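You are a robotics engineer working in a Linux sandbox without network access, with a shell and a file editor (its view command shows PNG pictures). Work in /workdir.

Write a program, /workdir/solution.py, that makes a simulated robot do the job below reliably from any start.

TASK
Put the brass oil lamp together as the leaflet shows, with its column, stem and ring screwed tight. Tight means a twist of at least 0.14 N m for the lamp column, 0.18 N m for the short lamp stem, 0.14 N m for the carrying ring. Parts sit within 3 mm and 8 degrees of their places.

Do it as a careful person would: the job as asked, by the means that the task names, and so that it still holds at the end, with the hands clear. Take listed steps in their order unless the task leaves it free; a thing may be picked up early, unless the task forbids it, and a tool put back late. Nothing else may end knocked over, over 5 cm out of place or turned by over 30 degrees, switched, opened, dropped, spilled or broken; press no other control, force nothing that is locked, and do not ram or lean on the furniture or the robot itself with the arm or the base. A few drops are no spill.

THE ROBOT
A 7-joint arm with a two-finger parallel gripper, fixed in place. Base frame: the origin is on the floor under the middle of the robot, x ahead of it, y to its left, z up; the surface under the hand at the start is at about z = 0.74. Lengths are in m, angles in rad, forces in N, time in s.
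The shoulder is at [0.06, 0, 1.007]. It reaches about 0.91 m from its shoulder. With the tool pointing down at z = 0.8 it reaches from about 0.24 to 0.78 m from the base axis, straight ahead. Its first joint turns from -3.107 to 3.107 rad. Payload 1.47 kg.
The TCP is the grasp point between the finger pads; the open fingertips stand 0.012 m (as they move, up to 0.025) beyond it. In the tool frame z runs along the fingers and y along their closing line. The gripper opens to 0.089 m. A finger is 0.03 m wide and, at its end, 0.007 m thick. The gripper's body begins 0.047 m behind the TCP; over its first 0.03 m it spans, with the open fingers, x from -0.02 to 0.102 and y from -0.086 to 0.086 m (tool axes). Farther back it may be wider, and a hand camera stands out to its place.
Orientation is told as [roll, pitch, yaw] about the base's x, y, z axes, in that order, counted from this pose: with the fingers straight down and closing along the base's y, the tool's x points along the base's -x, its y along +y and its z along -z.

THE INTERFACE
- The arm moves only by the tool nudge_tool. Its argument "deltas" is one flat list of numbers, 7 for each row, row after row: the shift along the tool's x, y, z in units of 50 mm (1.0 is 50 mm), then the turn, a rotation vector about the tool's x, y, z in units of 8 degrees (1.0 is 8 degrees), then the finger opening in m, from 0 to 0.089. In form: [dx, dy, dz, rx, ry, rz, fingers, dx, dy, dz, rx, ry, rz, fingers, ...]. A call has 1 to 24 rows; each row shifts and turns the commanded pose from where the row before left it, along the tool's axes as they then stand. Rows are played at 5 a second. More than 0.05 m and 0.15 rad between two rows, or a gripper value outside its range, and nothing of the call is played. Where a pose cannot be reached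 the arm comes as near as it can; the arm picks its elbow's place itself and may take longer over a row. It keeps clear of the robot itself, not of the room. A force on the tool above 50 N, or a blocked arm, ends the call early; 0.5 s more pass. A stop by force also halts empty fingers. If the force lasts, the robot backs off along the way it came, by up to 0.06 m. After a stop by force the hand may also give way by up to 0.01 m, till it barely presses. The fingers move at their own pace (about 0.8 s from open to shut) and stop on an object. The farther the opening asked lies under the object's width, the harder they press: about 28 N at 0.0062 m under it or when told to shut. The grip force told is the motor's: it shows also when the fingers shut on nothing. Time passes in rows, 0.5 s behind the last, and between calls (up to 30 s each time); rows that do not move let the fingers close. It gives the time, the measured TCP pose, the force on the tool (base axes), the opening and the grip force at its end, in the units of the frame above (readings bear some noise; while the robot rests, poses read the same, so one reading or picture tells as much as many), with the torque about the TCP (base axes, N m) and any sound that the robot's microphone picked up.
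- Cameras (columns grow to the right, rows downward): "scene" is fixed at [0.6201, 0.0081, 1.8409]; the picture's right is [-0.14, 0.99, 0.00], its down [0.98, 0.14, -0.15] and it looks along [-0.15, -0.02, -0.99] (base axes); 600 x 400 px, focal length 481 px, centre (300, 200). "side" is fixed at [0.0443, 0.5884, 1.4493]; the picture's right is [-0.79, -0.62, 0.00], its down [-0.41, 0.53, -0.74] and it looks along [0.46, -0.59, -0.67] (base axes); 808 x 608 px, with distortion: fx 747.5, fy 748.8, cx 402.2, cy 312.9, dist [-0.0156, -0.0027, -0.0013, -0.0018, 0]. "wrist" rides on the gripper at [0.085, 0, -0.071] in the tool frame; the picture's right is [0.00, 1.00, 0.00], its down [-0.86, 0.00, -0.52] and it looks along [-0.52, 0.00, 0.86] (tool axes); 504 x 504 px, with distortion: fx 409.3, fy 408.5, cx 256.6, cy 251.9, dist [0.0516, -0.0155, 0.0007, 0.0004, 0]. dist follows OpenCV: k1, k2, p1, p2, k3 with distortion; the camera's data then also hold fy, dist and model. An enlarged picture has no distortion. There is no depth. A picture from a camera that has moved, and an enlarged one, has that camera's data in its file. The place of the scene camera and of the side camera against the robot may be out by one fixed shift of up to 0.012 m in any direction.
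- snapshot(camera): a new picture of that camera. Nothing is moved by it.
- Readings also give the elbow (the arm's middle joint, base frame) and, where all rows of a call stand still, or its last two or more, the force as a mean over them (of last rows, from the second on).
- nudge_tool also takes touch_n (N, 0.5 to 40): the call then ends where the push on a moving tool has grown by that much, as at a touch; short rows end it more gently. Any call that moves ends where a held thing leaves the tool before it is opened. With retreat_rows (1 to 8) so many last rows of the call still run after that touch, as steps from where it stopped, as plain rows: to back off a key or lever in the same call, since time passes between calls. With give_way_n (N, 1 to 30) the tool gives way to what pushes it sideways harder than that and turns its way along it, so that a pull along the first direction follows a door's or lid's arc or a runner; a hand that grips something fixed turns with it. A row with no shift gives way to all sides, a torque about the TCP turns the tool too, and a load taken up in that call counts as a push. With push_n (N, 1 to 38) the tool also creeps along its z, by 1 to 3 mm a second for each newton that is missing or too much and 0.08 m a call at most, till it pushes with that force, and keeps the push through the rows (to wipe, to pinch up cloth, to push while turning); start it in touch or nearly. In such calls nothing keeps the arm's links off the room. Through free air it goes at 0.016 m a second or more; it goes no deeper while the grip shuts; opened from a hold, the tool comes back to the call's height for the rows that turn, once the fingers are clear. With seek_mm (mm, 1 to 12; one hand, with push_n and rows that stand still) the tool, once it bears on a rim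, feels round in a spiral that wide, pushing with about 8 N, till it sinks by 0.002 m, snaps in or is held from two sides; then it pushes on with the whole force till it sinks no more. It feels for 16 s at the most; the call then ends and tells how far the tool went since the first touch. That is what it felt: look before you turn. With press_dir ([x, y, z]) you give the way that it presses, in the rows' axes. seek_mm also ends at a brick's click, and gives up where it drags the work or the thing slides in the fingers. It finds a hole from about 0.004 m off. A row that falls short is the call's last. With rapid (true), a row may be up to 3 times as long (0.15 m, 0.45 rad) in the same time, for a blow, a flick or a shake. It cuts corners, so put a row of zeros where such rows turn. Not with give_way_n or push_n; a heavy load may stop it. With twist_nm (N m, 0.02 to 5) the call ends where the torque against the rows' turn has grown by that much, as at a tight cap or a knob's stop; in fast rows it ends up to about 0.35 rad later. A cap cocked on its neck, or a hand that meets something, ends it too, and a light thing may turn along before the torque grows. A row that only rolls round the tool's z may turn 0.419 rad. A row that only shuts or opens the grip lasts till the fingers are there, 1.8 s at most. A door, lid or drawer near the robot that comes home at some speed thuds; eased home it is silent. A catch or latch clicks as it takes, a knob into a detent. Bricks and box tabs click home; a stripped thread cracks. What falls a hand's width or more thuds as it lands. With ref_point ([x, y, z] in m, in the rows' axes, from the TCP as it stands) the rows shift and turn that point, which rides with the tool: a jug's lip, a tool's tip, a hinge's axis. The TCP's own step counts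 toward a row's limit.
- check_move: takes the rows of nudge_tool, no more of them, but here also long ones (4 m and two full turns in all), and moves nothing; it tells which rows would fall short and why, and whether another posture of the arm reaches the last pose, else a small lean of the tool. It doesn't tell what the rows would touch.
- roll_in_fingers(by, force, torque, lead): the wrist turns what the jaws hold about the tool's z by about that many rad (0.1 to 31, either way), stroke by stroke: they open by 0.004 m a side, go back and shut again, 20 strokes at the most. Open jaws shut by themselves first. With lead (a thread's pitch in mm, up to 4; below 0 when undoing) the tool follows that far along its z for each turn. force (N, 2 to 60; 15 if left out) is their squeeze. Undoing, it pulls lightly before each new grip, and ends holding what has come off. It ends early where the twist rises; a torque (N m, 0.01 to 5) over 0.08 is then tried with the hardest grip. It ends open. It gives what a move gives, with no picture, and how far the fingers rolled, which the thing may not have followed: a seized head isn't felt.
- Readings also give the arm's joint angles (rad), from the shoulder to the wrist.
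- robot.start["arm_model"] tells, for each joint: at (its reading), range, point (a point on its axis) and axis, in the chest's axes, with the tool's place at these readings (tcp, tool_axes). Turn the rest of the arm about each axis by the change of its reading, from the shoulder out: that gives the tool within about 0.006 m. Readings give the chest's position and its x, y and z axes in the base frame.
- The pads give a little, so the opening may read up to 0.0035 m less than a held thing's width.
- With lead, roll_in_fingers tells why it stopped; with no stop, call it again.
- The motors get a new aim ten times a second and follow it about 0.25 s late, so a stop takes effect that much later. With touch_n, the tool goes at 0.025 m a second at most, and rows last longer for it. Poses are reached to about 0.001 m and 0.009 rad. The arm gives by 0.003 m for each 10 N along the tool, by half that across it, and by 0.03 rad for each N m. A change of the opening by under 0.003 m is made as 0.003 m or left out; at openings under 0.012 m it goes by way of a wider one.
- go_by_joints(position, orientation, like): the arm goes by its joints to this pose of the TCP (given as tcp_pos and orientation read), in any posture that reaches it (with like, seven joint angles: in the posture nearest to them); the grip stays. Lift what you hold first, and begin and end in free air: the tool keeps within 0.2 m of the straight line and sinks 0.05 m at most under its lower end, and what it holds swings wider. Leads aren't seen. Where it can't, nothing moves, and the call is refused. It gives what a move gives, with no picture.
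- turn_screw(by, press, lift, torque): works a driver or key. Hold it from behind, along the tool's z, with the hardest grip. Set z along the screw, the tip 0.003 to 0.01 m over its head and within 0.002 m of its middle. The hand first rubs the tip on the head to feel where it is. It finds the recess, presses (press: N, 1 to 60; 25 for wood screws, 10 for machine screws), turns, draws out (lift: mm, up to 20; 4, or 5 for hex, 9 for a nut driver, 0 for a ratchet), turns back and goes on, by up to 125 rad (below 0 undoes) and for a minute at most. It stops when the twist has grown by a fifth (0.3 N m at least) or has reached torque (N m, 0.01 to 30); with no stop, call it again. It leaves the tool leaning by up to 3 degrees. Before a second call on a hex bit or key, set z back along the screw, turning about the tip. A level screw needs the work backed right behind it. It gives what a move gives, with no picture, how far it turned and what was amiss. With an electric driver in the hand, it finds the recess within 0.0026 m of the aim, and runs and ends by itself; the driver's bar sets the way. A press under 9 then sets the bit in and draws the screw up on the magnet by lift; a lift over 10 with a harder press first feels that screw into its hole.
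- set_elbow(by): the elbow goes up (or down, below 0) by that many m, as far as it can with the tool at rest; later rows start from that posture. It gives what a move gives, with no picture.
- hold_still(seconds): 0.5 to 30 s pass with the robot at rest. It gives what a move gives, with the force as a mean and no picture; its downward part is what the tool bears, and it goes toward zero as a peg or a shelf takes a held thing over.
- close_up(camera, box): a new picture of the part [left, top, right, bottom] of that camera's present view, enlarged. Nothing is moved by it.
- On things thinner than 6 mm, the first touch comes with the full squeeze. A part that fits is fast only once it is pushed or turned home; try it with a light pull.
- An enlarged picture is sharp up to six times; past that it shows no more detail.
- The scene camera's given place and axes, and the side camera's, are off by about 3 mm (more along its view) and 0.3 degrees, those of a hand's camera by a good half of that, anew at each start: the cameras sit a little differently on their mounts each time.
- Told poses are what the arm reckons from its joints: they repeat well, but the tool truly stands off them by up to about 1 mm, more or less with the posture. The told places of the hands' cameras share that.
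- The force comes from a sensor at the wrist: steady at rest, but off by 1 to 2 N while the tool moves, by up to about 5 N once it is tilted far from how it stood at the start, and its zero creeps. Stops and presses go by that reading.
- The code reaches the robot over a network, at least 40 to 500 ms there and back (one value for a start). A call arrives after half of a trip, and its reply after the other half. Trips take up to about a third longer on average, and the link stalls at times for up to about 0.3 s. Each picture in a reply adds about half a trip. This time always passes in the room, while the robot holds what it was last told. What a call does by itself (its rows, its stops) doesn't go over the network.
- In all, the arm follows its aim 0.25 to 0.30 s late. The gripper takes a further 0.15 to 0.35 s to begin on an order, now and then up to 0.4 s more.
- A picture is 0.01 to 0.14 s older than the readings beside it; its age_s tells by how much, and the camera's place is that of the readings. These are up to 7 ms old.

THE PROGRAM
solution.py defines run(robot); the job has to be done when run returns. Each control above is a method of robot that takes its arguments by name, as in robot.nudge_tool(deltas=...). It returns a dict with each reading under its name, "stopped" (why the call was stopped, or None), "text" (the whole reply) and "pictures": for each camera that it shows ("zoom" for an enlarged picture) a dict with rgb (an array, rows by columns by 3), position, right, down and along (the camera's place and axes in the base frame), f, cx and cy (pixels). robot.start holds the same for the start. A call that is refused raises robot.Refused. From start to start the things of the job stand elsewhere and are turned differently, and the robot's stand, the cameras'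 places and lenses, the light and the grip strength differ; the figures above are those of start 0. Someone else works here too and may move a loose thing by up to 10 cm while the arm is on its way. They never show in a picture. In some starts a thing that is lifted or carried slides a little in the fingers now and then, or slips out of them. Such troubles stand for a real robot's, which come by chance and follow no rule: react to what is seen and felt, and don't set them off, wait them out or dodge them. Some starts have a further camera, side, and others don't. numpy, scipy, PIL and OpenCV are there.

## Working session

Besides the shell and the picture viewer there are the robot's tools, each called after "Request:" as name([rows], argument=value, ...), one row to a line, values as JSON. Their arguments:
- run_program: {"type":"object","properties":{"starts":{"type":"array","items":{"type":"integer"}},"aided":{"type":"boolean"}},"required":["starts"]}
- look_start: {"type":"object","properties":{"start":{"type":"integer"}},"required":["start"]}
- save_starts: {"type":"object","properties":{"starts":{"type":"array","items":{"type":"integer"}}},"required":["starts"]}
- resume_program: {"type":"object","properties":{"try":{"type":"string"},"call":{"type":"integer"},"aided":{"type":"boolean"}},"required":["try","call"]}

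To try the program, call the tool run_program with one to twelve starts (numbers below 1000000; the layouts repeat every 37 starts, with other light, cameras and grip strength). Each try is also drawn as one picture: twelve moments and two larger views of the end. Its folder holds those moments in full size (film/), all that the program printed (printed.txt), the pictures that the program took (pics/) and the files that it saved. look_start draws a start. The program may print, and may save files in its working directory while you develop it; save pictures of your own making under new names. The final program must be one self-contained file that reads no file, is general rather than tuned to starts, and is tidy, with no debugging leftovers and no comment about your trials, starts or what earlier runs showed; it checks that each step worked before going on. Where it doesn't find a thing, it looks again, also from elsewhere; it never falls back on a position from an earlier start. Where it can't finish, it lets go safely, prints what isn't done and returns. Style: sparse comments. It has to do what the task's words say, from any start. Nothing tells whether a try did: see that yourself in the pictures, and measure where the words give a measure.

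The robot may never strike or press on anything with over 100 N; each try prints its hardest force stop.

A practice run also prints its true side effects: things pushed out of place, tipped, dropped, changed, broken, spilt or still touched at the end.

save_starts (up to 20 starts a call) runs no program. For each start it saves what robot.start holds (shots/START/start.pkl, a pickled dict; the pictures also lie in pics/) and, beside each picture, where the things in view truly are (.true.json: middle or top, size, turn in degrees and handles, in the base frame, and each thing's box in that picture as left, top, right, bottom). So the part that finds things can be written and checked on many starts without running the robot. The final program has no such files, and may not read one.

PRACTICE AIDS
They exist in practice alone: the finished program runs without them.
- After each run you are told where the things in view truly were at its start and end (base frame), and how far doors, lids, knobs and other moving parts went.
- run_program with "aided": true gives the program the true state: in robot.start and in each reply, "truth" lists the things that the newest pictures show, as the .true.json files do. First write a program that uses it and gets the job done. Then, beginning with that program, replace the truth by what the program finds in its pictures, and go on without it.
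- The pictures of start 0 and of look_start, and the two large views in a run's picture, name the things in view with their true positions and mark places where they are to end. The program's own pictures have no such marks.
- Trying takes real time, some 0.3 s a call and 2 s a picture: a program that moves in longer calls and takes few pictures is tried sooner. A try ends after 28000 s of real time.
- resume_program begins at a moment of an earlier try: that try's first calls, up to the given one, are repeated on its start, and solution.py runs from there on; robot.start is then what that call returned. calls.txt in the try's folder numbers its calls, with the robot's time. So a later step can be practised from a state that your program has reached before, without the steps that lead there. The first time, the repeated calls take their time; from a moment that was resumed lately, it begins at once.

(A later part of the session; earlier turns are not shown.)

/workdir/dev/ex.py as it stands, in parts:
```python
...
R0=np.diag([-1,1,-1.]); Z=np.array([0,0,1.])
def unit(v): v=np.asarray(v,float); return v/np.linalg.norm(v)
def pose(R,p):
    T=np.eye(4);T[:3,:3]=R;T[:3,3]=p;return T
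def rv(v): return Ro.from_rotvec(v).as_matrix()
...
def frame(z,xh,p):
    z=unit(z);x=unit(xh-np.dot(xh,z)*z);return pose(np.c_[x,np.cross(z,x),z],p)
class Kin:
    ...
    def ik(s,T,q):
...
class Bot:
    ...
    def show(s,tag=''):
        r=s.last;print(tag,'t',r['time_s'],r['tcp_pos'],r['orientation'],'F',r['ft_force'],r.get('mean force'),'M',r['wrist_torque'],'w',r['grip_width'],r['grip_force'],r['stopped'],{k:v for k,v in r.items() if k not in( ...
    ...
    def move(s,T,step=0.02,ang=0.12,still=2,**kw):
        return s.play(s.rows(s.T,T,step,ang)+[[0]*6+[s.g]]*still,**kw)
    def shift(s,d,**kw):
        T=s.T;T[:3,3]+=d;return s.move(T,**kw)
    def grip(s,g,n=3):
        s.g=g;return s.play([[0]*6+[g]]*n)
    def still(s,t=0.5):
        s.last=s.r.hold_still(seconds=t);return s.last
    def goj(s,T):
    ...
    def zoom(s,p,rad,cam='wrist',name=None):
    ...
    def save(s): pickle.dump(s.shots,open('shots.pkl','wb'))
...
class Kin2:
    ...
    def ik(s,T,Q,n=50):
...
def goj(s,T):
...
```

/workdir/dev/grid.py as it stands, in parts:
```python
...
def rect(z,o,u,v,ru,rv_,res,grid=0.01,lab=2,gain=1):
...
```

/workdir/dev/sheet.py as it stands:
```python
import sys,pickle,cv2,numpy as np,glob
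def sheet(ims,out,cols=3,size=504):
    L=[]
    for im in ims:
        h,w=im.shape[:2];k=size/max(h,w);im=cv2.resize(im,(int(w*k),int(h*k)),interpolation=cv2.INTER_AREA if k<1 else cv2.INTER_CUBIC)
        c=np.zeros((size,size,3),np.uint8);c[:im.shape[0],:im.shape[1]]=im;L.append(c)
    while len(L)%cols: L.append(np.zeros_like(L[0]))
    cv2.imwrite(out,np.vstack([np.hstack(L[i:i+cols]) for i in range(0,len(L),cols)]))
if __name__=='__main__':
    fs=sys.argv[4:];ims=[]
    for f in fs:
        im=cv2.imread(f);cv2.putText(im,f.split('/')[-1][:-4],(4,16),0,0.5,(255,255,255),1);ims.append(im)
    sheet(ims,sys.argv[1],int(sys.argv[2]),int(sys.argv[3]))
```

Request:
run_program(starts=[0], aided=true)

```text
start 0: the program ran to its end; ended at 48 s after 38 calls; force stops 0; side effects: none; picture: runs/007_start0/film.png
truly, at the start (base frame, m): lamp foot middle [0.471, -0.073, 0.762], turned -82.0 degrees; four-beaked oil font middle [0.404, 0.13, 0.758], turned 153.0 degrees; wick holder middle [0.425, 0.27, 0.758], turned -57.0 degrees; wick holder middle [0.636, -0.009, 0.758], turned 161.0 degrees; wick holder middle [0.62, 0.044, 0.758], turned 42.0 degrees; wick holder middle [0.595, -0.015, 0.758], turned -99.0 degrees; font lid middle [0.452, 0.348, 0.75], turned -162.0 degrees; lamp shade middle [0.455, -0.234, 0.793], turned -62.0 degrees; lamp shade middle [0.497, -0.313, 0.793], turned -62.0 degrees; lamp column middle [0.629, -0.176, 0.755], turned 49.0 degrees; short lamp stem middle [0.588, -0.454, 0.754], turned -133.0 degrees; carrying ring middle [0.342, -0.364, 0.748], turned 68.0 degrees; wick block middle [0.59, 0.23, 0.749], turned -90.0 degrees; leaflet middle [0.849, 0.042, 0.873], turned -91.0 degrees; shade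 block middle [0.476, -0.273, 0.751], turned -62.0 degrees; peg board middle [0.621, -0.302, 0.751], turned -82.0 degrees
truly, at the end (base frame, m): lamp foot middle [0.471, -0.073, 0.762], turned -82.0 degrees; four-beaked oil font middle [0.404, 0.13, 0.758], turned 153.0 degrees; wick holder middle [0.425, 0.27, 0.758], turned -57.0 degrees; wick holder middle [0.636, -0.009, 0.758], turned 161.0 degrees; wick holder middle [0.62, 0.044, 0.758], turned 42.0 degrees; wick holder middle [0.595, -0.015, 0.758], turned -99.0 degrees; font lid middle [0.452, 0.348, 0.75], turned -162.0 degrees; lamp shade middle [0.455, -0.234, 0.793], turned -62.0 degrees; lamp shade middle [0.497, -0.313, 0.793], turned -62.0 degrees; lamp column middle [0.629, -0.176, 0.755], turned 49.0 degrees; short lamp stem middle [0.588, -0.454, 0.754], turned -133.0 degrees; carrying ring middle [0.342, -0.364, 0.748], turned 68.0 degrees; shade block middle [0.476, -0.273, 0.751], turned -62.0 degrees; peg board middle [0.621, -0.302, 0.751], turned -82.0 degrees; wick block middle [0.59, 0.23, 0.749], turned -90.0 degrees
lamp column top t 5.0 [0.5941, -0.1661, 0.9093] [0.002, 0.545, 2.868] F [0.0, -0.2, 0.0] [0.09, -0.17, -0.08] M [0.05, -0.02, 0.0] w 0.0887 0.1 None {}
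short lamp stem top t 8.8 [0.5596, -0.4312, 0.8886] [0.007, 0.544, 2.487] F [0.2, 0.1, 0.1] [0.13, -0.04, -0.01] M [0.01, 0.01, -0.02] w 0.0887 0.1 None {}
wick block top t 13.7 [0.5566, 0.2166, 0.8839] [-0.002, 0.541, -2.765] F [-0.1, -0.2, 0.2] [0.03, -0.07, 0.1] M [0.03, 0.0, -0.01] w 0.0887 0.1 None {}
peg board top t 18.2 [0.589, -0.2863, 0.9064] [0.002, 0.548, 2.69] F [0.0, 0.0, -0.1] [0.08, -0.09, -0.06] M [0.01, -0.03, -0.01] w 0.0887 0.0 None {}
refused it found no way there; nothing moved
refused it found no way there; nothing moved
refused it found no way there; nothing moved
lamp foot side no ik
four-beaked oil font side t 23.7 [0.48, 0.2787, 0.8636] [0.007, -0.642, -2.053] F [0.3, -0.1, -0.2] [0.09, 0.08, -0.36] M [0.02, 0.03, 0.0] w 0.0887 0.1 None {}
four-beaked oil font side t 29.1 [0.255, 0.2059, 0.8642] [-0.002, -0.639, -0.473] F [-0.1, -0.1, 0.0] [0.08, 0.04, -0.14] M [0.03, -0.03, 0.0] w 0.0887 0.1 None {}
font lid side t 36.2 [0.3686, 0.2025, 0.8564] [0.004, -0.646, 1.043] F [0.0, -0.3, 0.0] [-0.11, -0.22, -0.01] M [0.03, 0.0, -0.02] w 0.0887 0.0 None {}
wick holder side t 41.2 [0.508, 0.1253, 0.8642] [-0.002, -0.649, 2.098] F [-0.2, -0.3, 0.1] [0.06, -0.26, -0.1] M [0.02, -0.01, -0.05] w 0.0887 0.1 None {}
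lamp shade side no ik
lamp shade side t 47.4 [0.3844, -0.1004, 0.922] [-0.003, -0.508, -1.082] F [-0.3, -0.3, -0.1] [0.01, -0.18, -0.18] M [0.06, -0.05, 0.03] w 0.0887 0.0 None {}
peg board side no ik
```

```bash
cd /workdir; python3 - <<'E'
import sys;sys.path.insert(0,'/workdir/dev')
from grid import *
S={}
for r in ('005','006','007'):
    for z in pickle.load(open(f'/workdir/runs/{r}_start0/shots.pkl','rb')): S.setdefault(z['name'],[]).append(z)
pickle.dump(S,open('/workdir/dev/geo.pkl','wb'))
def ax(yaw,tilt):
    y,t=np.radians([yaw,tilt]);return np.array([np.cos(y)*np.sin(t),np.sin(y)*np.sin(t),np.cos(t)])
def side(z,c,a,ru,rv_,res,grid=0.005):
    v=np.array(c)-z['position'];u=unit(np.cross(a,v));return rect(z,c,u,-a,ru,rv_,res,grid,gain=1.5)
ims=[]
for z in S['lamp column top']+S['short lamp stem top']+S['wick block top']+S['peg board top']+S['four-beaked oil font side']+S['font lid side']+S['wick holder side']+S['lamp shade side']+S['lamp foot top']+S['four-beaked oil font top']+S['font lid top']:
    ims.append((255*(z['rgb'][:,:,::-1]/255.)**0.7).astype(np.uint8))
sheet(ims,'/workdir/view/a.png',4,504)
E
```

```text
(no output)
```

View /workdir/view/a.png

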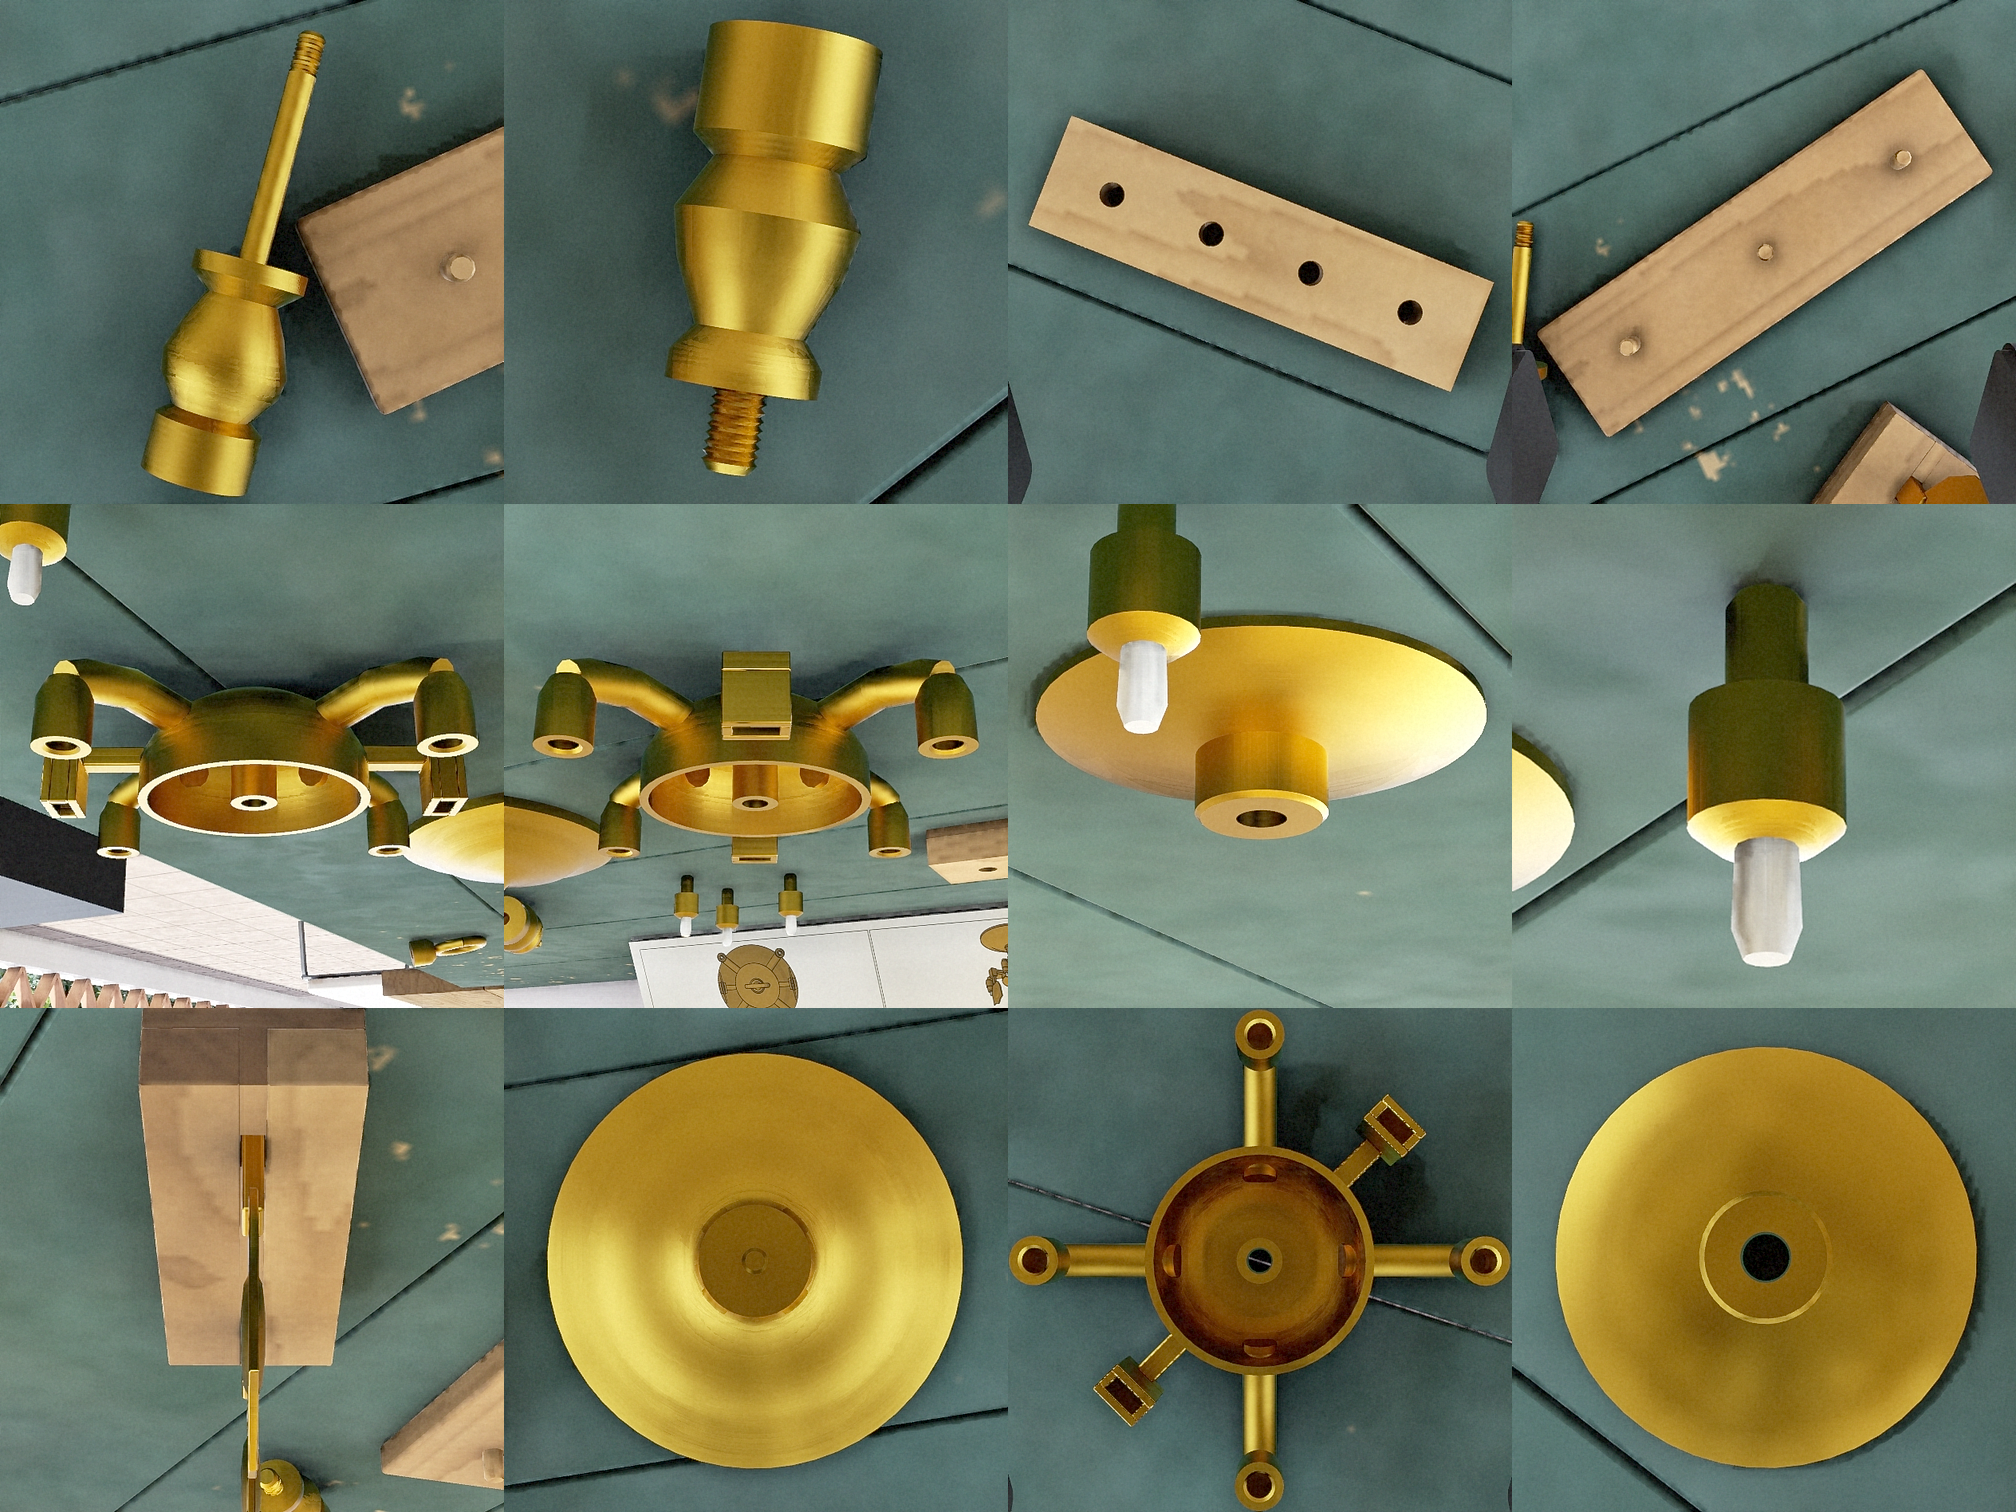

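```bash
cd /workdir; cat >> dev/grid.py <<'E'
def back(z,uv,h):
    d=z['along']+z['right']*(uv[0]+0.5-z['cx'])/z['f']+z['down']*(uv[1]+0.5-z['cy'])/z['f']
    return z['position']+d*(h-z['position'][2])/d[2]
def side(z,c,a,ru,rv_,res,grid=0.005,lab=1):
    v=np.array(c)-z['position'];u=unit(np.cross(a,v));return rect(z,c,u,a,ru,rv_,res,grid,lab,gain=1.5)
def hcat(ims):
    H=max(i.shape[0] for i in ims);return np.hstack([np.pad(i,((0,H-i.shape[0]),(0,4),(0,0))) for i in ims])
E
python3 - <<'E'
import sys;sys.path.insert(0,'/workdir/dev')
from grid import *
S=pickle.load(open('/workdir/dev/geo.pkl','rb'))
z=S['lamp column top'][0];p=back(z,(192,484),0.7585);q=back(z,(313,33),0.752);print(p,q,np.linalg.norm(p-q))
a=side(z,p,unit(q-p),(-0.022,0.022),(-0.005,0.131),0.0001)
z=S['short lamp stem top'][0];p=back(z,(293,34),0.753);q=back(z,(226,473),0.755);print(p,q,np.linalg.norm(p-q))
b=side(z,p,unit(q-p),(-0.017,0.017),(-0.005,0.067),0.00006)
z=S['carrying ring top'][0];p=back(z,(168,66),0.7525);q=back(z,(274,298),0.746);print(p,q,np.linalg.norm(p-q))
c=side(z,p,unit(q-p),(-0.028,0.028),(-0.005,0.072),0.00007)
cv2.imwrite('/workdir/view/a.png',hcat([a,b,c]))
E
```

```text
[ 0.5718 -0.1437  0.7585] [ 0.6831 -0.2097  0.752 ] 0.12956597706764034
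[ 0.6092 -0.4788  0.753 ] [ 0.5652 -0.4327  0.755 ] 0.06379020225370009
[ 0.3099 -0.3518  0.7525] [ 0.3488 -0.3676  0.746 ] 0.042458869346824885
```

View /workdir/view/a.png

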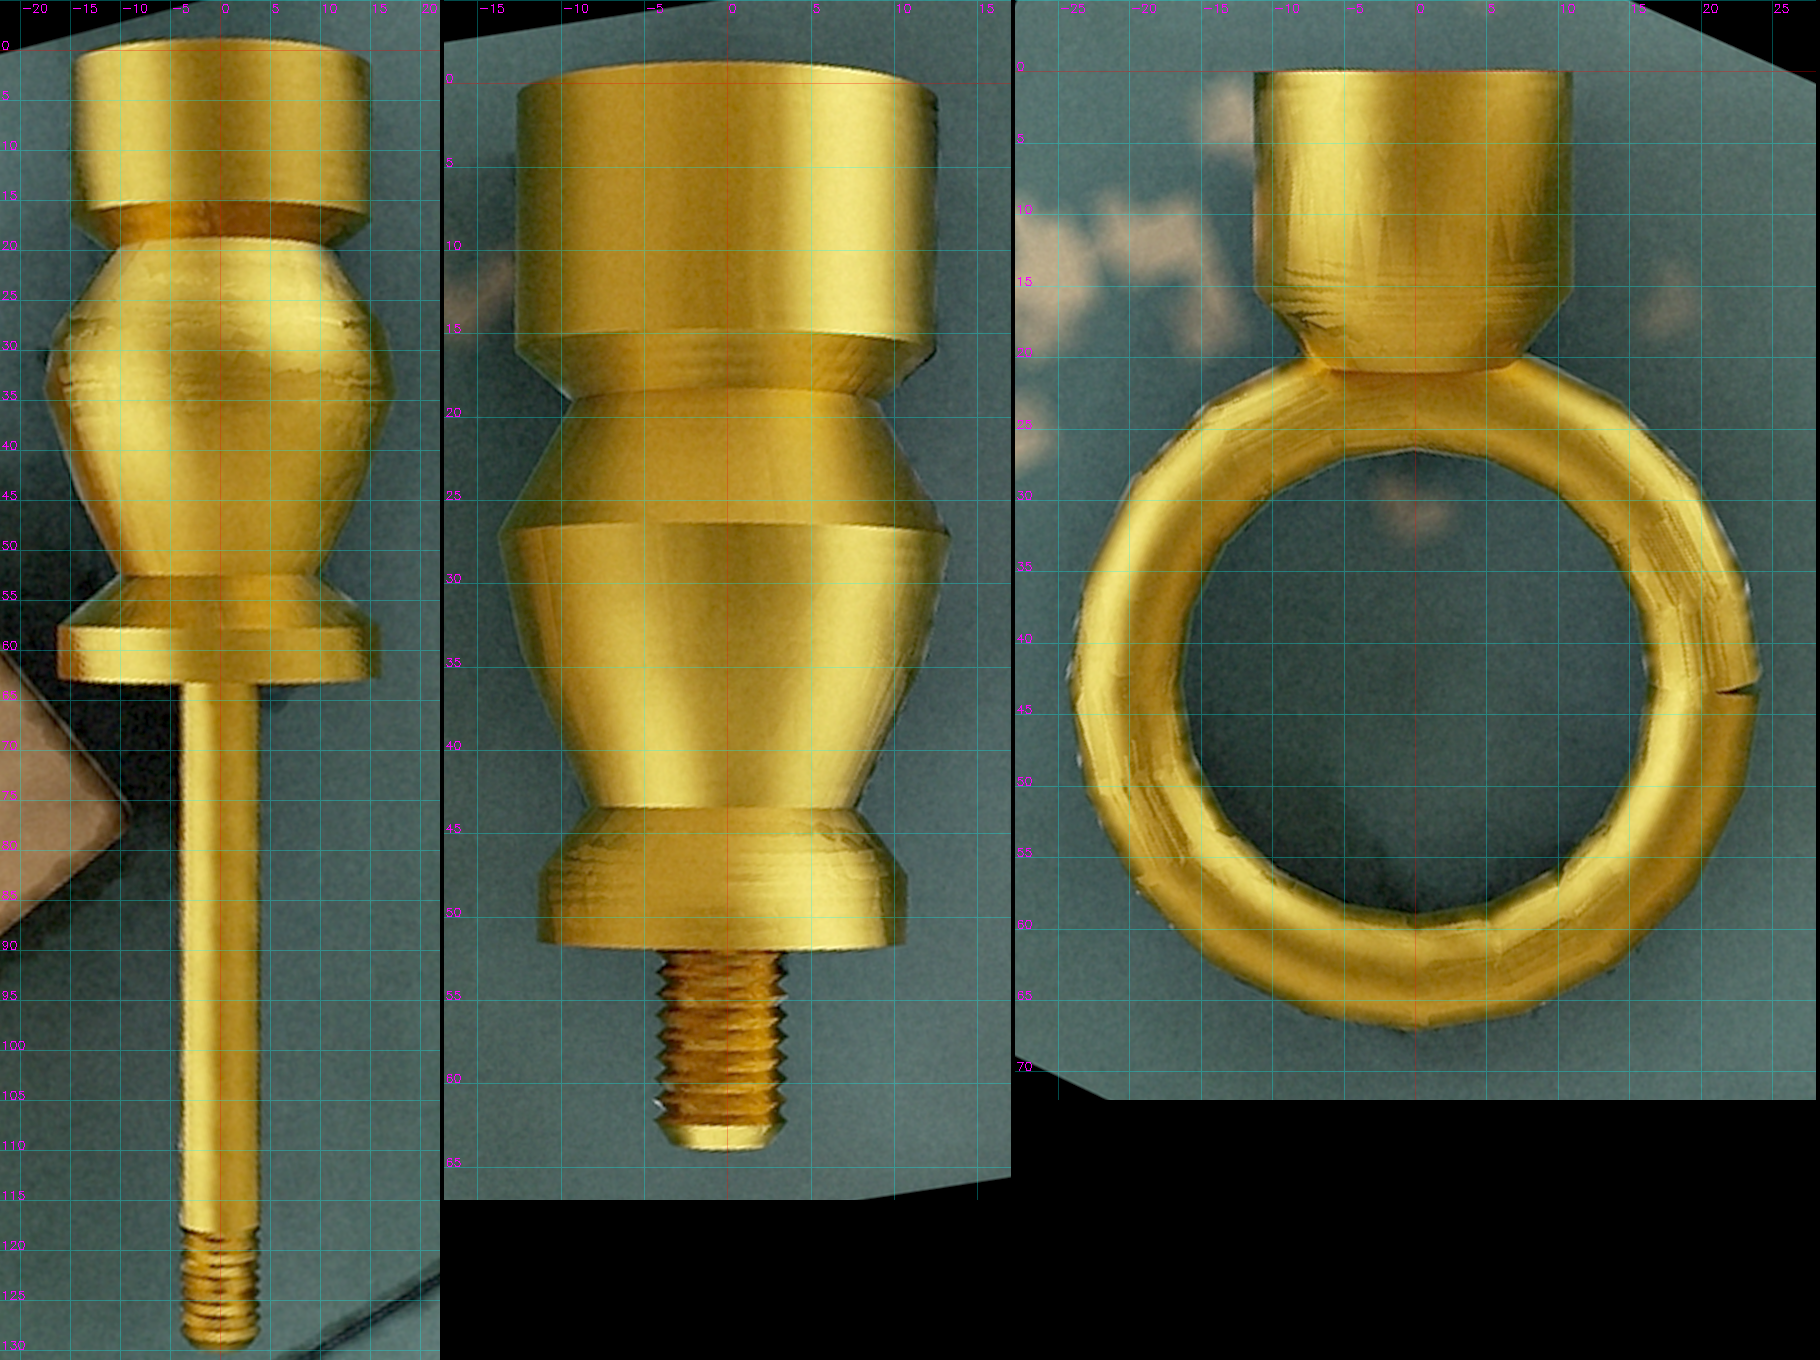

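```bash
cd /workdir; python3 - <<'E'
import sys;sys.path.insert(0,'/workdir/dev')
from grid import *
S=pickle.load(open('/workdir/dev/geo.pkl','rb'))
z=S['four-beaked oil font top'][0];c=back(z,(252,252),0.776);print(c)
p=back(z,(478,253),0.776);u=unit(p-c);print(np.degrees(np.arctan2(u[1],u[0])))
u=rv(Z*np.radians(45))@u
a=rect(z,c,u,np.cross(u,Z),(-0.08,0.08),(-0.075,0.075),0.00015,0.005,1,gain=1.5)
z=S['four-beaked oil font side'][0];c[2]=0.74
z=S['wick holder side'][0];p=back(z,(253,100),0.74);print(p,back(z,(253,455),0.777))
b=side(z,p,Z,(-0.012,0.012),(-0.003,0.041),0.00005,0.002)
cv2.imwrite('/workdir/view/a.png',hcat([a,b]))
z=S['font lid side'][0];p=back(z,(253,314),0.76);print(p);p[2]=0.74
a=side(z,p,Z,(-0.045,0.045),(-0.018,0.03),0.0001,0.005)
z=S['four-beaked oil font side'][0];p=back(z,(254,298),0.776);print(p);p[2]=0.74
b=side(z,p,Z,(-0.085,0.085),(-0.025,0.06),0.00017,0.005)
cv2.imwrite('/workdir/view/b.png',hcat([a,b]))
E
```

```text
[0.4033 0.1294 0.776 ]
-72.3329441219777
[0.4215 0.2737 0.74  ] [0.4214 0.2738 0.777 ]
[0.4539 0.3524 0.76  ]
[0.4036 0.1292 0.776 ]
```

View /workdir/view/a.png

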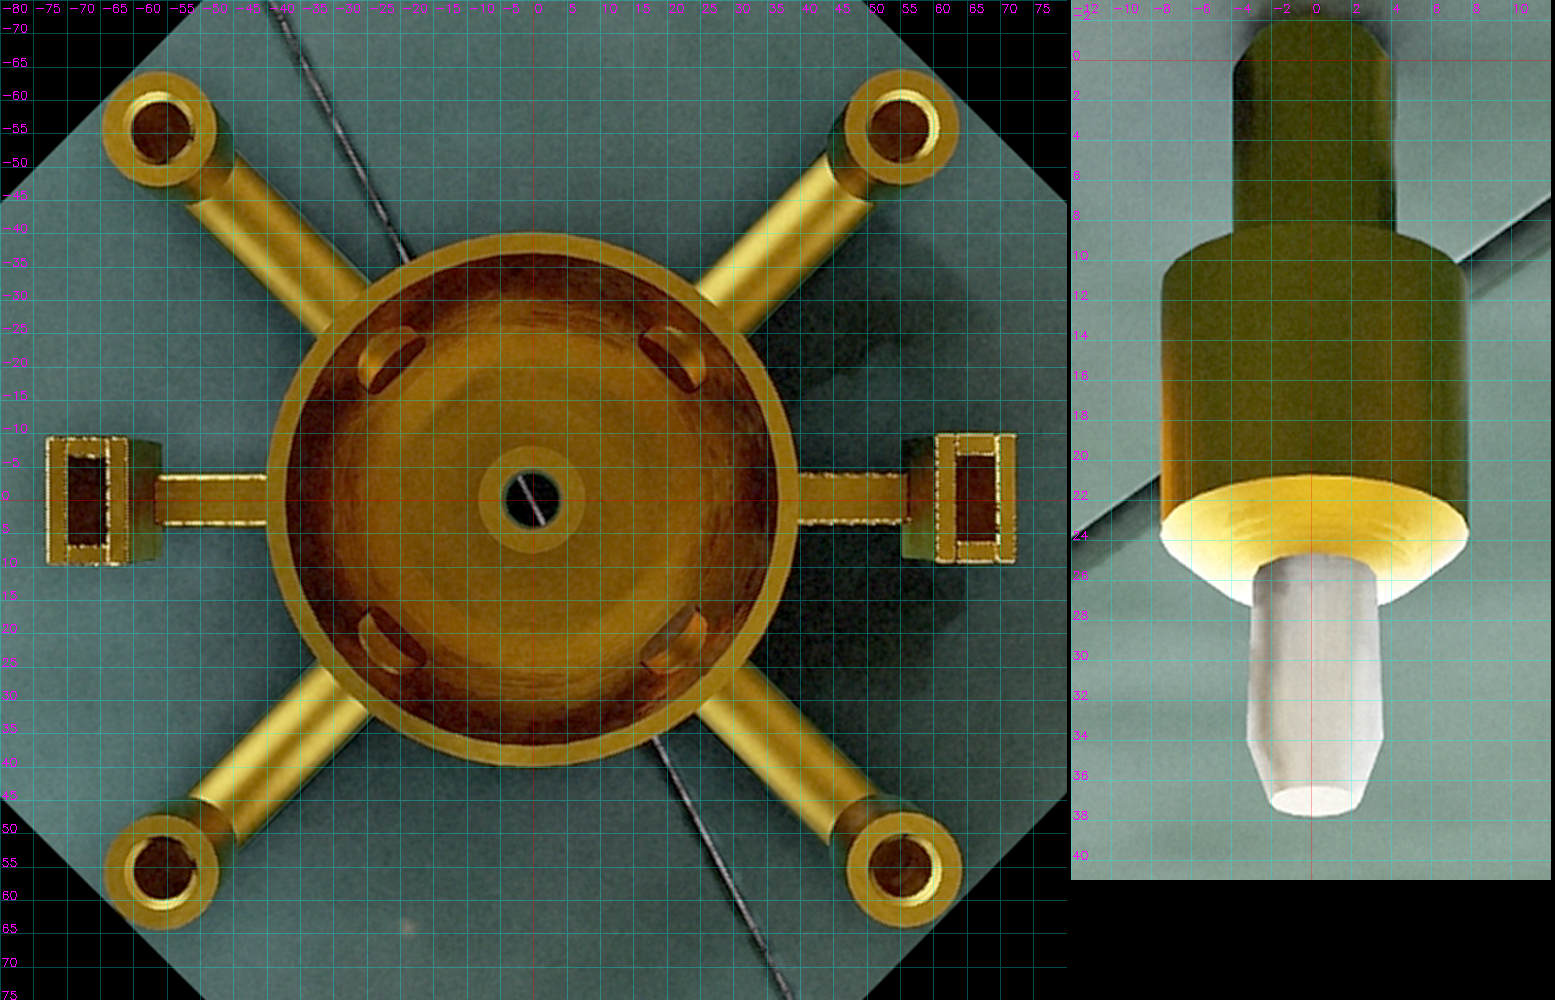

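View /workdir/view/b.png

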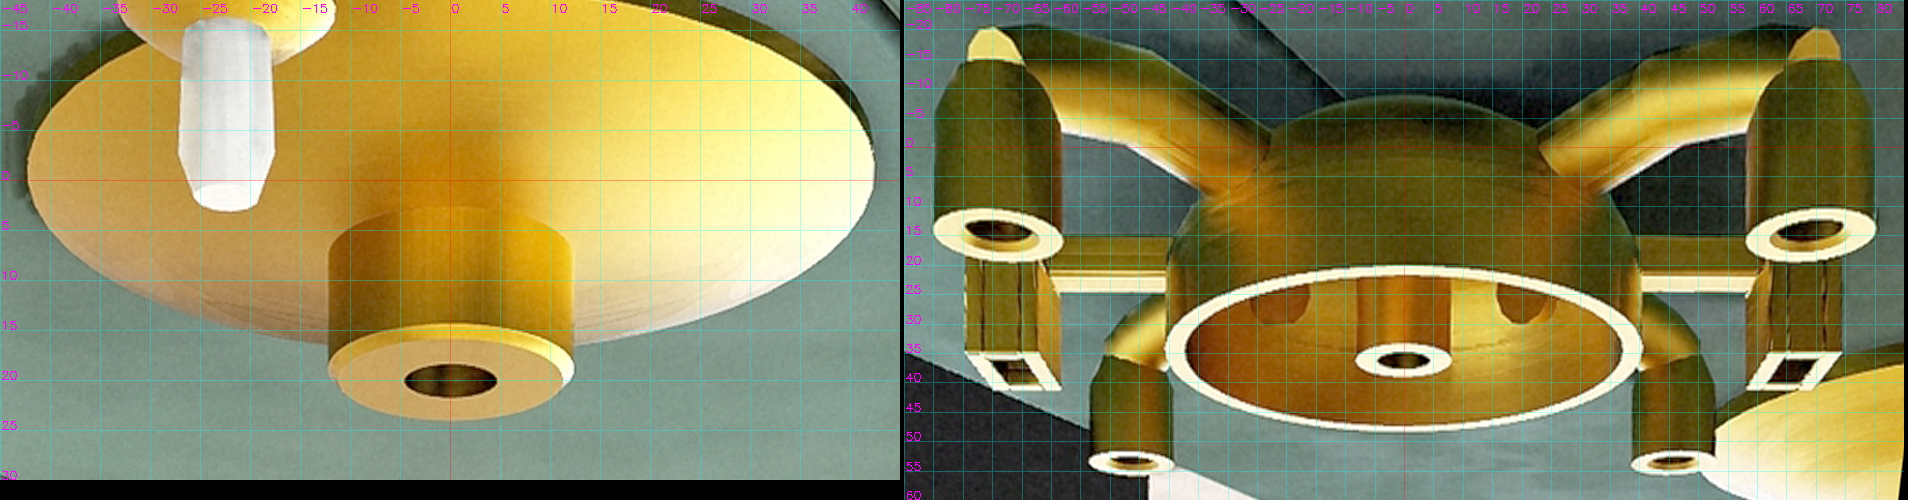

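```bash
cd /workdir; cat >> dev/ex.py <<'E'
def iks(b,Ts):
    Ts=np.array(Ts);out=[]
    S0=np.array([[-0.6*q3,0.2,q3,1.8,q5,q6,q7] for q3 in(-0.7,0.7) for q5,q6 in((-1.5,1),(0,1.2),(1.5,1),(0,-0.5)) for q7 in(-2.,0,2.)])
    S=np.repeat(S0[None],len(Ts),0);S[:,:,0]+=np.arctan2(Ts[:,1,3],Ts[:,0,3]-0.06)[:,None]
    Q,e=b.k2.ik(np.repeat(Ts,len(S0),0),S.reshape(-1,7))
    c=abs(Q[:,2])+0.5*abs(Q[:,4])+0.3*abs(Q[:,6])+3*np.maximum(0,0.8-Q[:,3])+3*np.maximum(0,Q[:,3]-2.5)+100*(e>1e-3)
    c=c.reshape(len(Ts),-1);i=c.argmin(1);return Q.reshape(len(Ts),-1,7)[np.arange(len(Ts)),i],c.min(1)
def gq(b,T,q):
    b.last=b.r.go_by_joints(position=[float(x) for x in T[:3,3]],orientation=[float(x) for x in Ro.from_matrix(T[:3,:3]@R0).as_euler('xyz')],like=[float(x) for x in q])
def up(T,d):
    T=T.copy();T[:3,3]+=d if np.ndim(d) else d*Z;return T
def Rz(a): return pose(rv(Z*a),np.zeros(3))
def full(b): return b.r.close_up(camera='wrist',box=[0,0,504,504])
E
cat > solution.py <<'E'
import sys; sys.path.insert(0,'/workdir/dev')
from ex import *
def run(robot):
    b=Bot(robot)
    p=np.array([0.5723,-0.144,0.758]);a=unit([0.86,-0.51,-0.05]);P=frame(a,Z,p)
    foot=np.array([0.471,-0.073,0.74])
    G=[];L=[]
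    for al in(0,10,20,30,45):
        s,c=np.sin(np.radians(al)),np.cos(np.radians(al))
        for f in(1,):
            g=frame([-c,0,-s],f*np.array([s,0,-c]),np.array([0.006*c,0,0.036+0.006*s])+0.004*np.array([c,0,s]));G.append(g)
    Q,c=iks(b,[P@g for g in G]);print(Q,c)
    k=max(i for i in range(len(G)) if c[i]<4);g=G[k];print(k)
    T=P@g
    gq(b,up(T,0.12),Q[k]);b.grip(0.055)
    b.move(up(T,0.02),step=0.03);b.move(T,step=0.01,touch_n=8);b.show('down');full(b)
    b.grip(0,4);b.show('grip');full(b)
    b.shift([0,0,0.03],step=0.01);b.show('lift');full(b)
    b.shift([-0.05,0,0.14],step=0.03);b.show('lift');full(b)
    Ts=[pose(np.eye(3),foot+[0,0,0.06])@Rz(az)@g for az in np.radians(np.arange(0,360,20))]
    Q,c=iks(b,Ts);print(np.c_[Q,c])
    k=c.argmin();gq(b,up(Ts[k],0.12),Q[k]);b.still();b.show('over');full(b)
    b.move(Ts[k]);b.show('hover');b.zoom(foot+[0,0,0.06],0.05,name='hover');b.zoom(foot+[0,0,0.06],0.1,'side','hover');full(b)
    b.save()
E
```

```text
(no output)
```

Request:
run_program(starts=[0], aided=true)

```text
start 0: the program ran to its end; ended at 24 s after 18 calls; force stops 0; side effects: lamp column is still touched; picture: runs/008_start0/film.png
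truly, at the start (base frame, m): lamp foot middle [0.471, -0.073, 0.762], turned -82.0 degrees; four-beaked oil font middle [0.404, 0.13, 0.758], turned 153.0 degrees; wick holder middle [0.425, 0.27, 0.758], turned -57.0 degrees; wick holder middle [0.636, -0.009, 0.758], turned 161.0 degrees; wick holder middle [0.62, 0.044, 0.758], turned 42.0 degrees; wick holder middle [0.595, -0.015, 0.758], turned -99.0 degrees; font lid middle [0.452, 0.348, 0.75], turned -162.0 degrees; lamp shade middle [0.455, -0.234, 0.793], turned -62.0 degrees; lamp shade middle [0.497, -0.313, 0.793], turned -62.0 degrees; lamp column middle [0.629, -0.176, 0.755], turned 49.0 degrees; short lamp stem middle [0.588, -0.454, 0.754], turned -133.0 degrees; carrying ring middle [0.342, -0.364, 0.748], turned 68.0 degrees; wick block middle [0.59, 0.23, 0.749], turned -90.0 degrees; leaflet middle [0.849, 0.042, 0.873], turned -91.0 degrees; shade block middle [0.476, -0.273, 0.751], turned -62.0 degrees; peg board middle [0.621, -0.302, 0.751], turned -82.0 degrees
truly, at the end (base frame, m): lamp foot middle [0.471, -0.073, 0.762], turned -82.0 degrees; four-beaked oil font middle [0.404, 0.13, 0.758], turned 153.0 degrees; wick holder middle [0.425, 0.27, 0.758], turned -57.0 degrees; wick holder middle [0.636, -0.009, 0.758], turned 161.0 degrees; wick holder middle [0.62, 0.044, 0.758], turned 42.0 degrees; wick holder middle [0.595, -0.015, 0.758], turned -99.0 degrees; font lid middle [0.452, 0.348, 0.75], turned -162.0 degrees; lamp shade middle [0.455, -0.234, 0.793], turned -62.0 degrees; lamp shade middle [0.497, -0.313, 0.793], turned -62.0 degrees; lamp column middle [0.468, -0.071, 0.862], turned -35.0 degrees; short lamp stem middle [0.588, -0.454, 0.754], turned -133.0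 degrees; carrying ring middle [0.342, -0.364, 0.748], turned 68.0 degrees; shade block middle [0.476, -0.273, 0.751], turned -62.0 degrees; peg board middle [0.622, -0.306, 0.751], turned -82.0 degrees; wick block middle [0.59, 0.23, 0.749], turned -90.0 degrees; leaflet middle [0.849, 0.042, 0.873], turned -91.0 degrees
[[-0.3075  0.6218  0.0151  1.771   0.0044  0.7973 -2.9043]
 [-0.3823  0.748   0.0936  1.5317 -0.0148  1.083  -2.9043]
 [-0.4154  0.9212  0.1411  1.2318 -0.0248  1.3838 -2.9043]
 [-0.407   1.1958  0.1661  0.7587 -0.0286  1.754  -2.9043]
 [-0.4436  1.2697  0.2312  0.6895 -0.0394  1.9513 -2.8796]] [  0.8885   0.9723   1.0248   1.1757 101.4465]
3
down t 8.4 [0.6085, -0.1649, 0.7674] [0.0, 0.576, -0.534] F [-2.3, 0.9, 5.3] [-2.09, 0.99, 5.36] M [0.07, 0.05, -0.01] w 0.0547 0.0 None {}
grip t 11.1 [0.6106, -0.1662, 0.7694] [0.002, 0.571, -0.536] F [1.2, -0.6, 8.5] [0.45, -0.01, 7.46] M [0.0, 0.11, -0.02] w 0.0337 27.8 None {}
lift t 13.0 [0.6083, -0.1648, 0.7949] [0.002, 0.571, -0.536] F [0.0, -0.6, -3.3] [-0.16, -0.25, -3.27] M [0.06, 0.0, -0.05] w 0.0337 28.2 None {}
lift t 15.1 [0.5589, -0.1657, 0.9344] [0.0, 0.571, -0.536] F [0.1, -0.2, -3.4] [-0.35, -0.18, -2.92] M [0.02, 0.02, -0.02] w 0.0337 27.7 None {}
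[[-0.0102  0.9331 -0.1576  1.1893 -0.0301  2.0634 -0.1758  0.2254]
 [ 0.0928  0.8473 -0.1066  1.3456 -0.2579  1.9451 -0.3343  0.3359]
 [ 0.0875  0.7169  0.0589  1.5781 -0.5199  1.802  -0.4016  0.4393]
 [ 0.5425  0.5912 -0.3645  1.8705 -0.5442  1.4938 -0.617   0.8217]
 [ 0.6141  0.4195 -0.3476  2.1435 -0.8089  1.2918 -0.6168  0.9371]
 [ 0.4303  0.2336 -0.1267  2.3955 -1.1694  1.1585 -0.5655  0.8811]
 [ 0.0269  0.0712  0.2242  2.6206 -1.5679  1.0005 -0.5281  1.5282]
 [ 0.3674 -0.0675 -0.2735  2.7762 -2.0789  0.7985 -0.4457  2.2753]
 [ 0.3908  0.4574 -0.3381  2.9609  0.3097 -1.2314 -2.8904  2.7427]
 [-0.7442  0.4572  0.3366  2.9604 -0.3149 -1.2298  2.8902  2.7424]
 [-0.7195 -0.0668  0.2731  2.7757  2.0756  0.7995  0.4462  2.272 ]
 [-0.3819  0.0722 -0.2212  2.6194  1.5654  1.0016  0.5283  1.5206]
 [-0.7834  0.2347  0.1284  2.3941  1.1672  1.1591  0.5658  0.8817]
 [-0.9664  0.4208  0.349   2.1421  0.8067  1.2924  0.6173  0.9375]
 [-0.8933  0.5923  0.3647  1.869   0.5427  1.495   0.617   0.8211]
 [-0.4395  0.7177 -0.0572  1.5766  0.518   1.8026  0.4016  0.4366]
 [-0.4436  0.848   0.1071  1.3443  0.2565  1.946   0.3336  0.3354]
 [-0.3406  0.9334  0.1581  1.1888  0.0285  2.0639  0.1749  0.2248]]
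over t 21.0 [0.479, -0.0765, 0.9611] [0.0, -1.049, 2.793] F [-0.2, -0.4, -3.3] [-0.03, -0.34, -3.38] M [0.01, -0.01, -0.04] w 0.0337 27.8 None {}
hover t 23.5 [0.4793, -0.0755, 0.8404] [0.0, -1.049, 2.793] F [0.0, -0.2, -3.3] [0.04, -0.2, -3.57] M [0.0, 0.0, -0.01] w 0.0337 28.4 None {}
```

```bash
cd /workdir; python3 dev/sheet.py view/a.png 4 480 runs/008_start0/pics/*zoom.png; cat runs/008_start0/calls.txt | tail -6
```

```text
13 21.0 s hold_still
14 21.1 s close_up
15 23.5 s nudge_tool
16 23.6 s close_up
17 23.7 s close_up
18 23.8 s close_up
```

View /workdir/view/a.png

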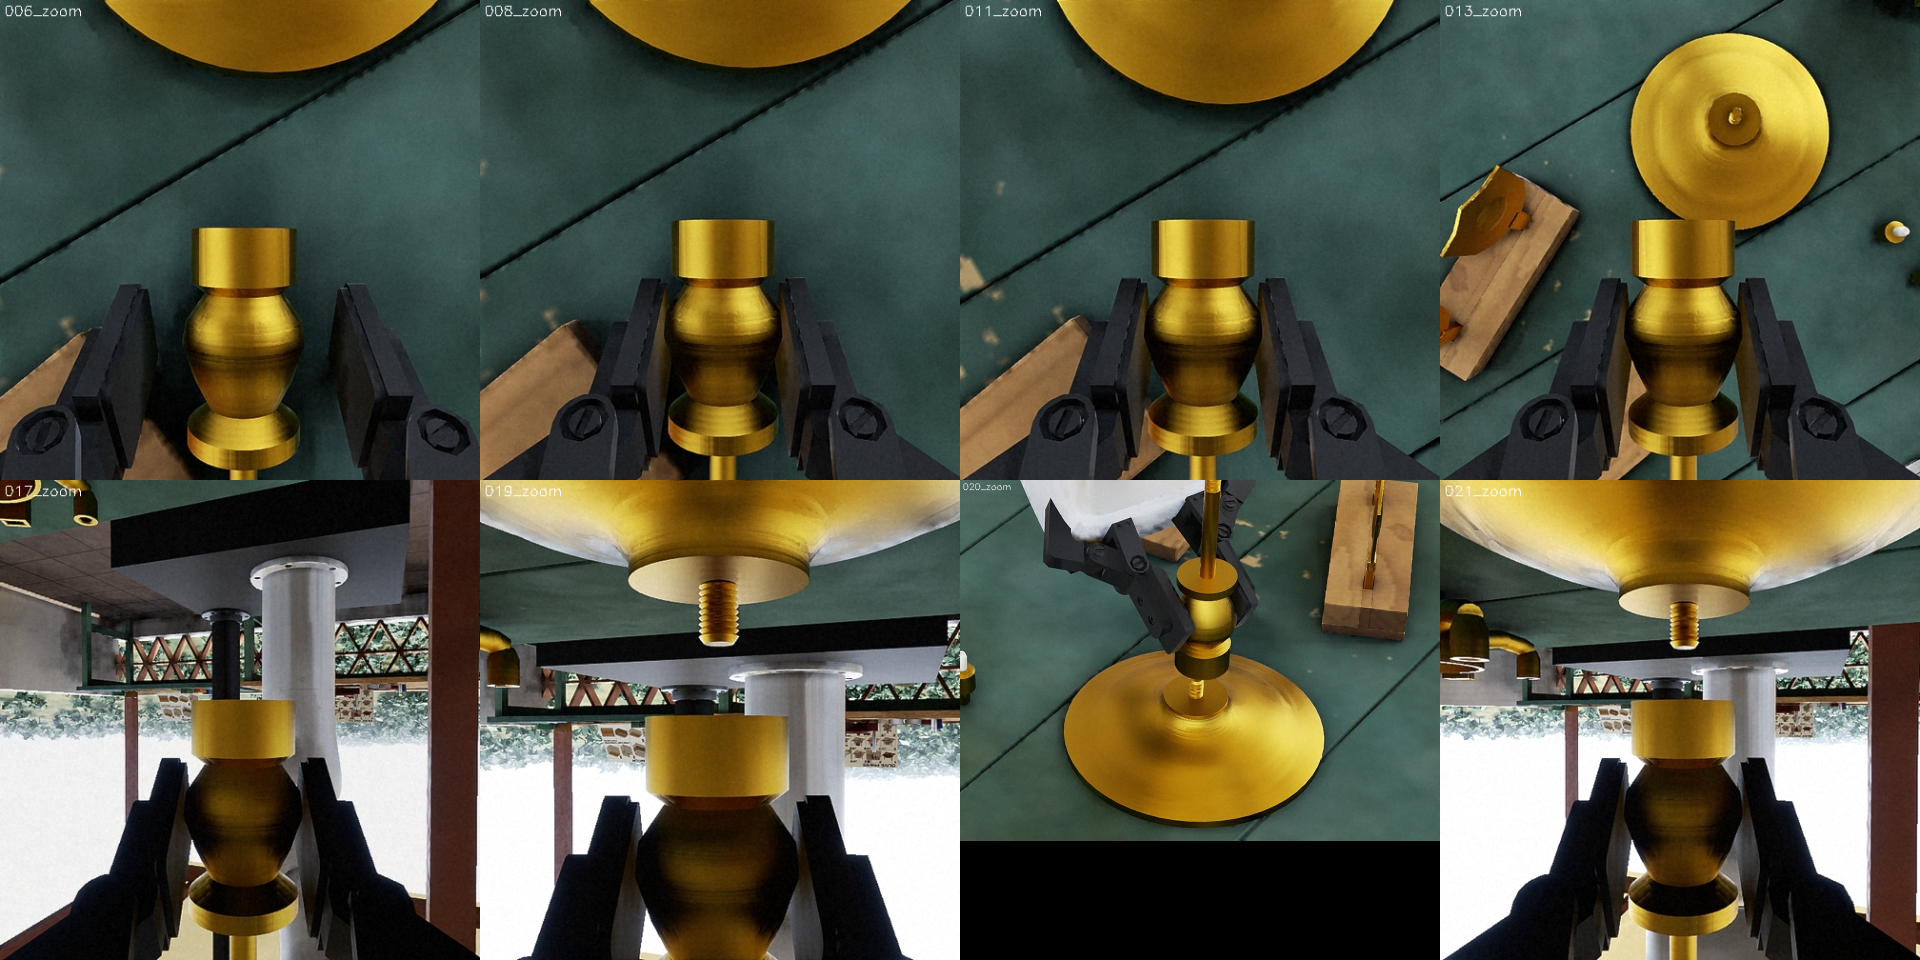

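```bash
cd /workdir; cat > solution.py <<'E'
import sys; sys.path.insert(0,'/workdir/dev')
from ex import *
def run(robot):
    b=Bot(robot) if 'tcp_pos' in robot.start else None
    foot=np.array([0.471,-0.073,0.74])
    b.fixed=pickle.load(open('/workdir/shots/0/start.pkl','rb'))['pictures']
    b.shift([0.003,-0.002,-0.01]);b.show();b.zoom(foot+[0,0,0.045],0.025)
    for i in range(4):
        b.shift([0,0,-0.02],step=0.002,touch_n=3);b.show('touch')
        if b.last['stopped']: break
    b.still();b.show();b.zoom(foot+[0,0,0.045],0.025)
    b.grip(0.05);b.show('open');b.zoom(foot+[0,0,0.045],0.025);b.zoom(foot+[0,0,0.08],0.09,'side')
    b.shift(-0.06*b.T[:3,2]);b.shift([0,0,0.1]);b.zoom(foot+[0,0,0.08],0.09,'side')
    T=frame(-Z,[1,0,0],foot+[0,0,0.22]);b.goj(T);b.still();full(b);b.show()
    b.save()
E
```

```text
(no output)
```

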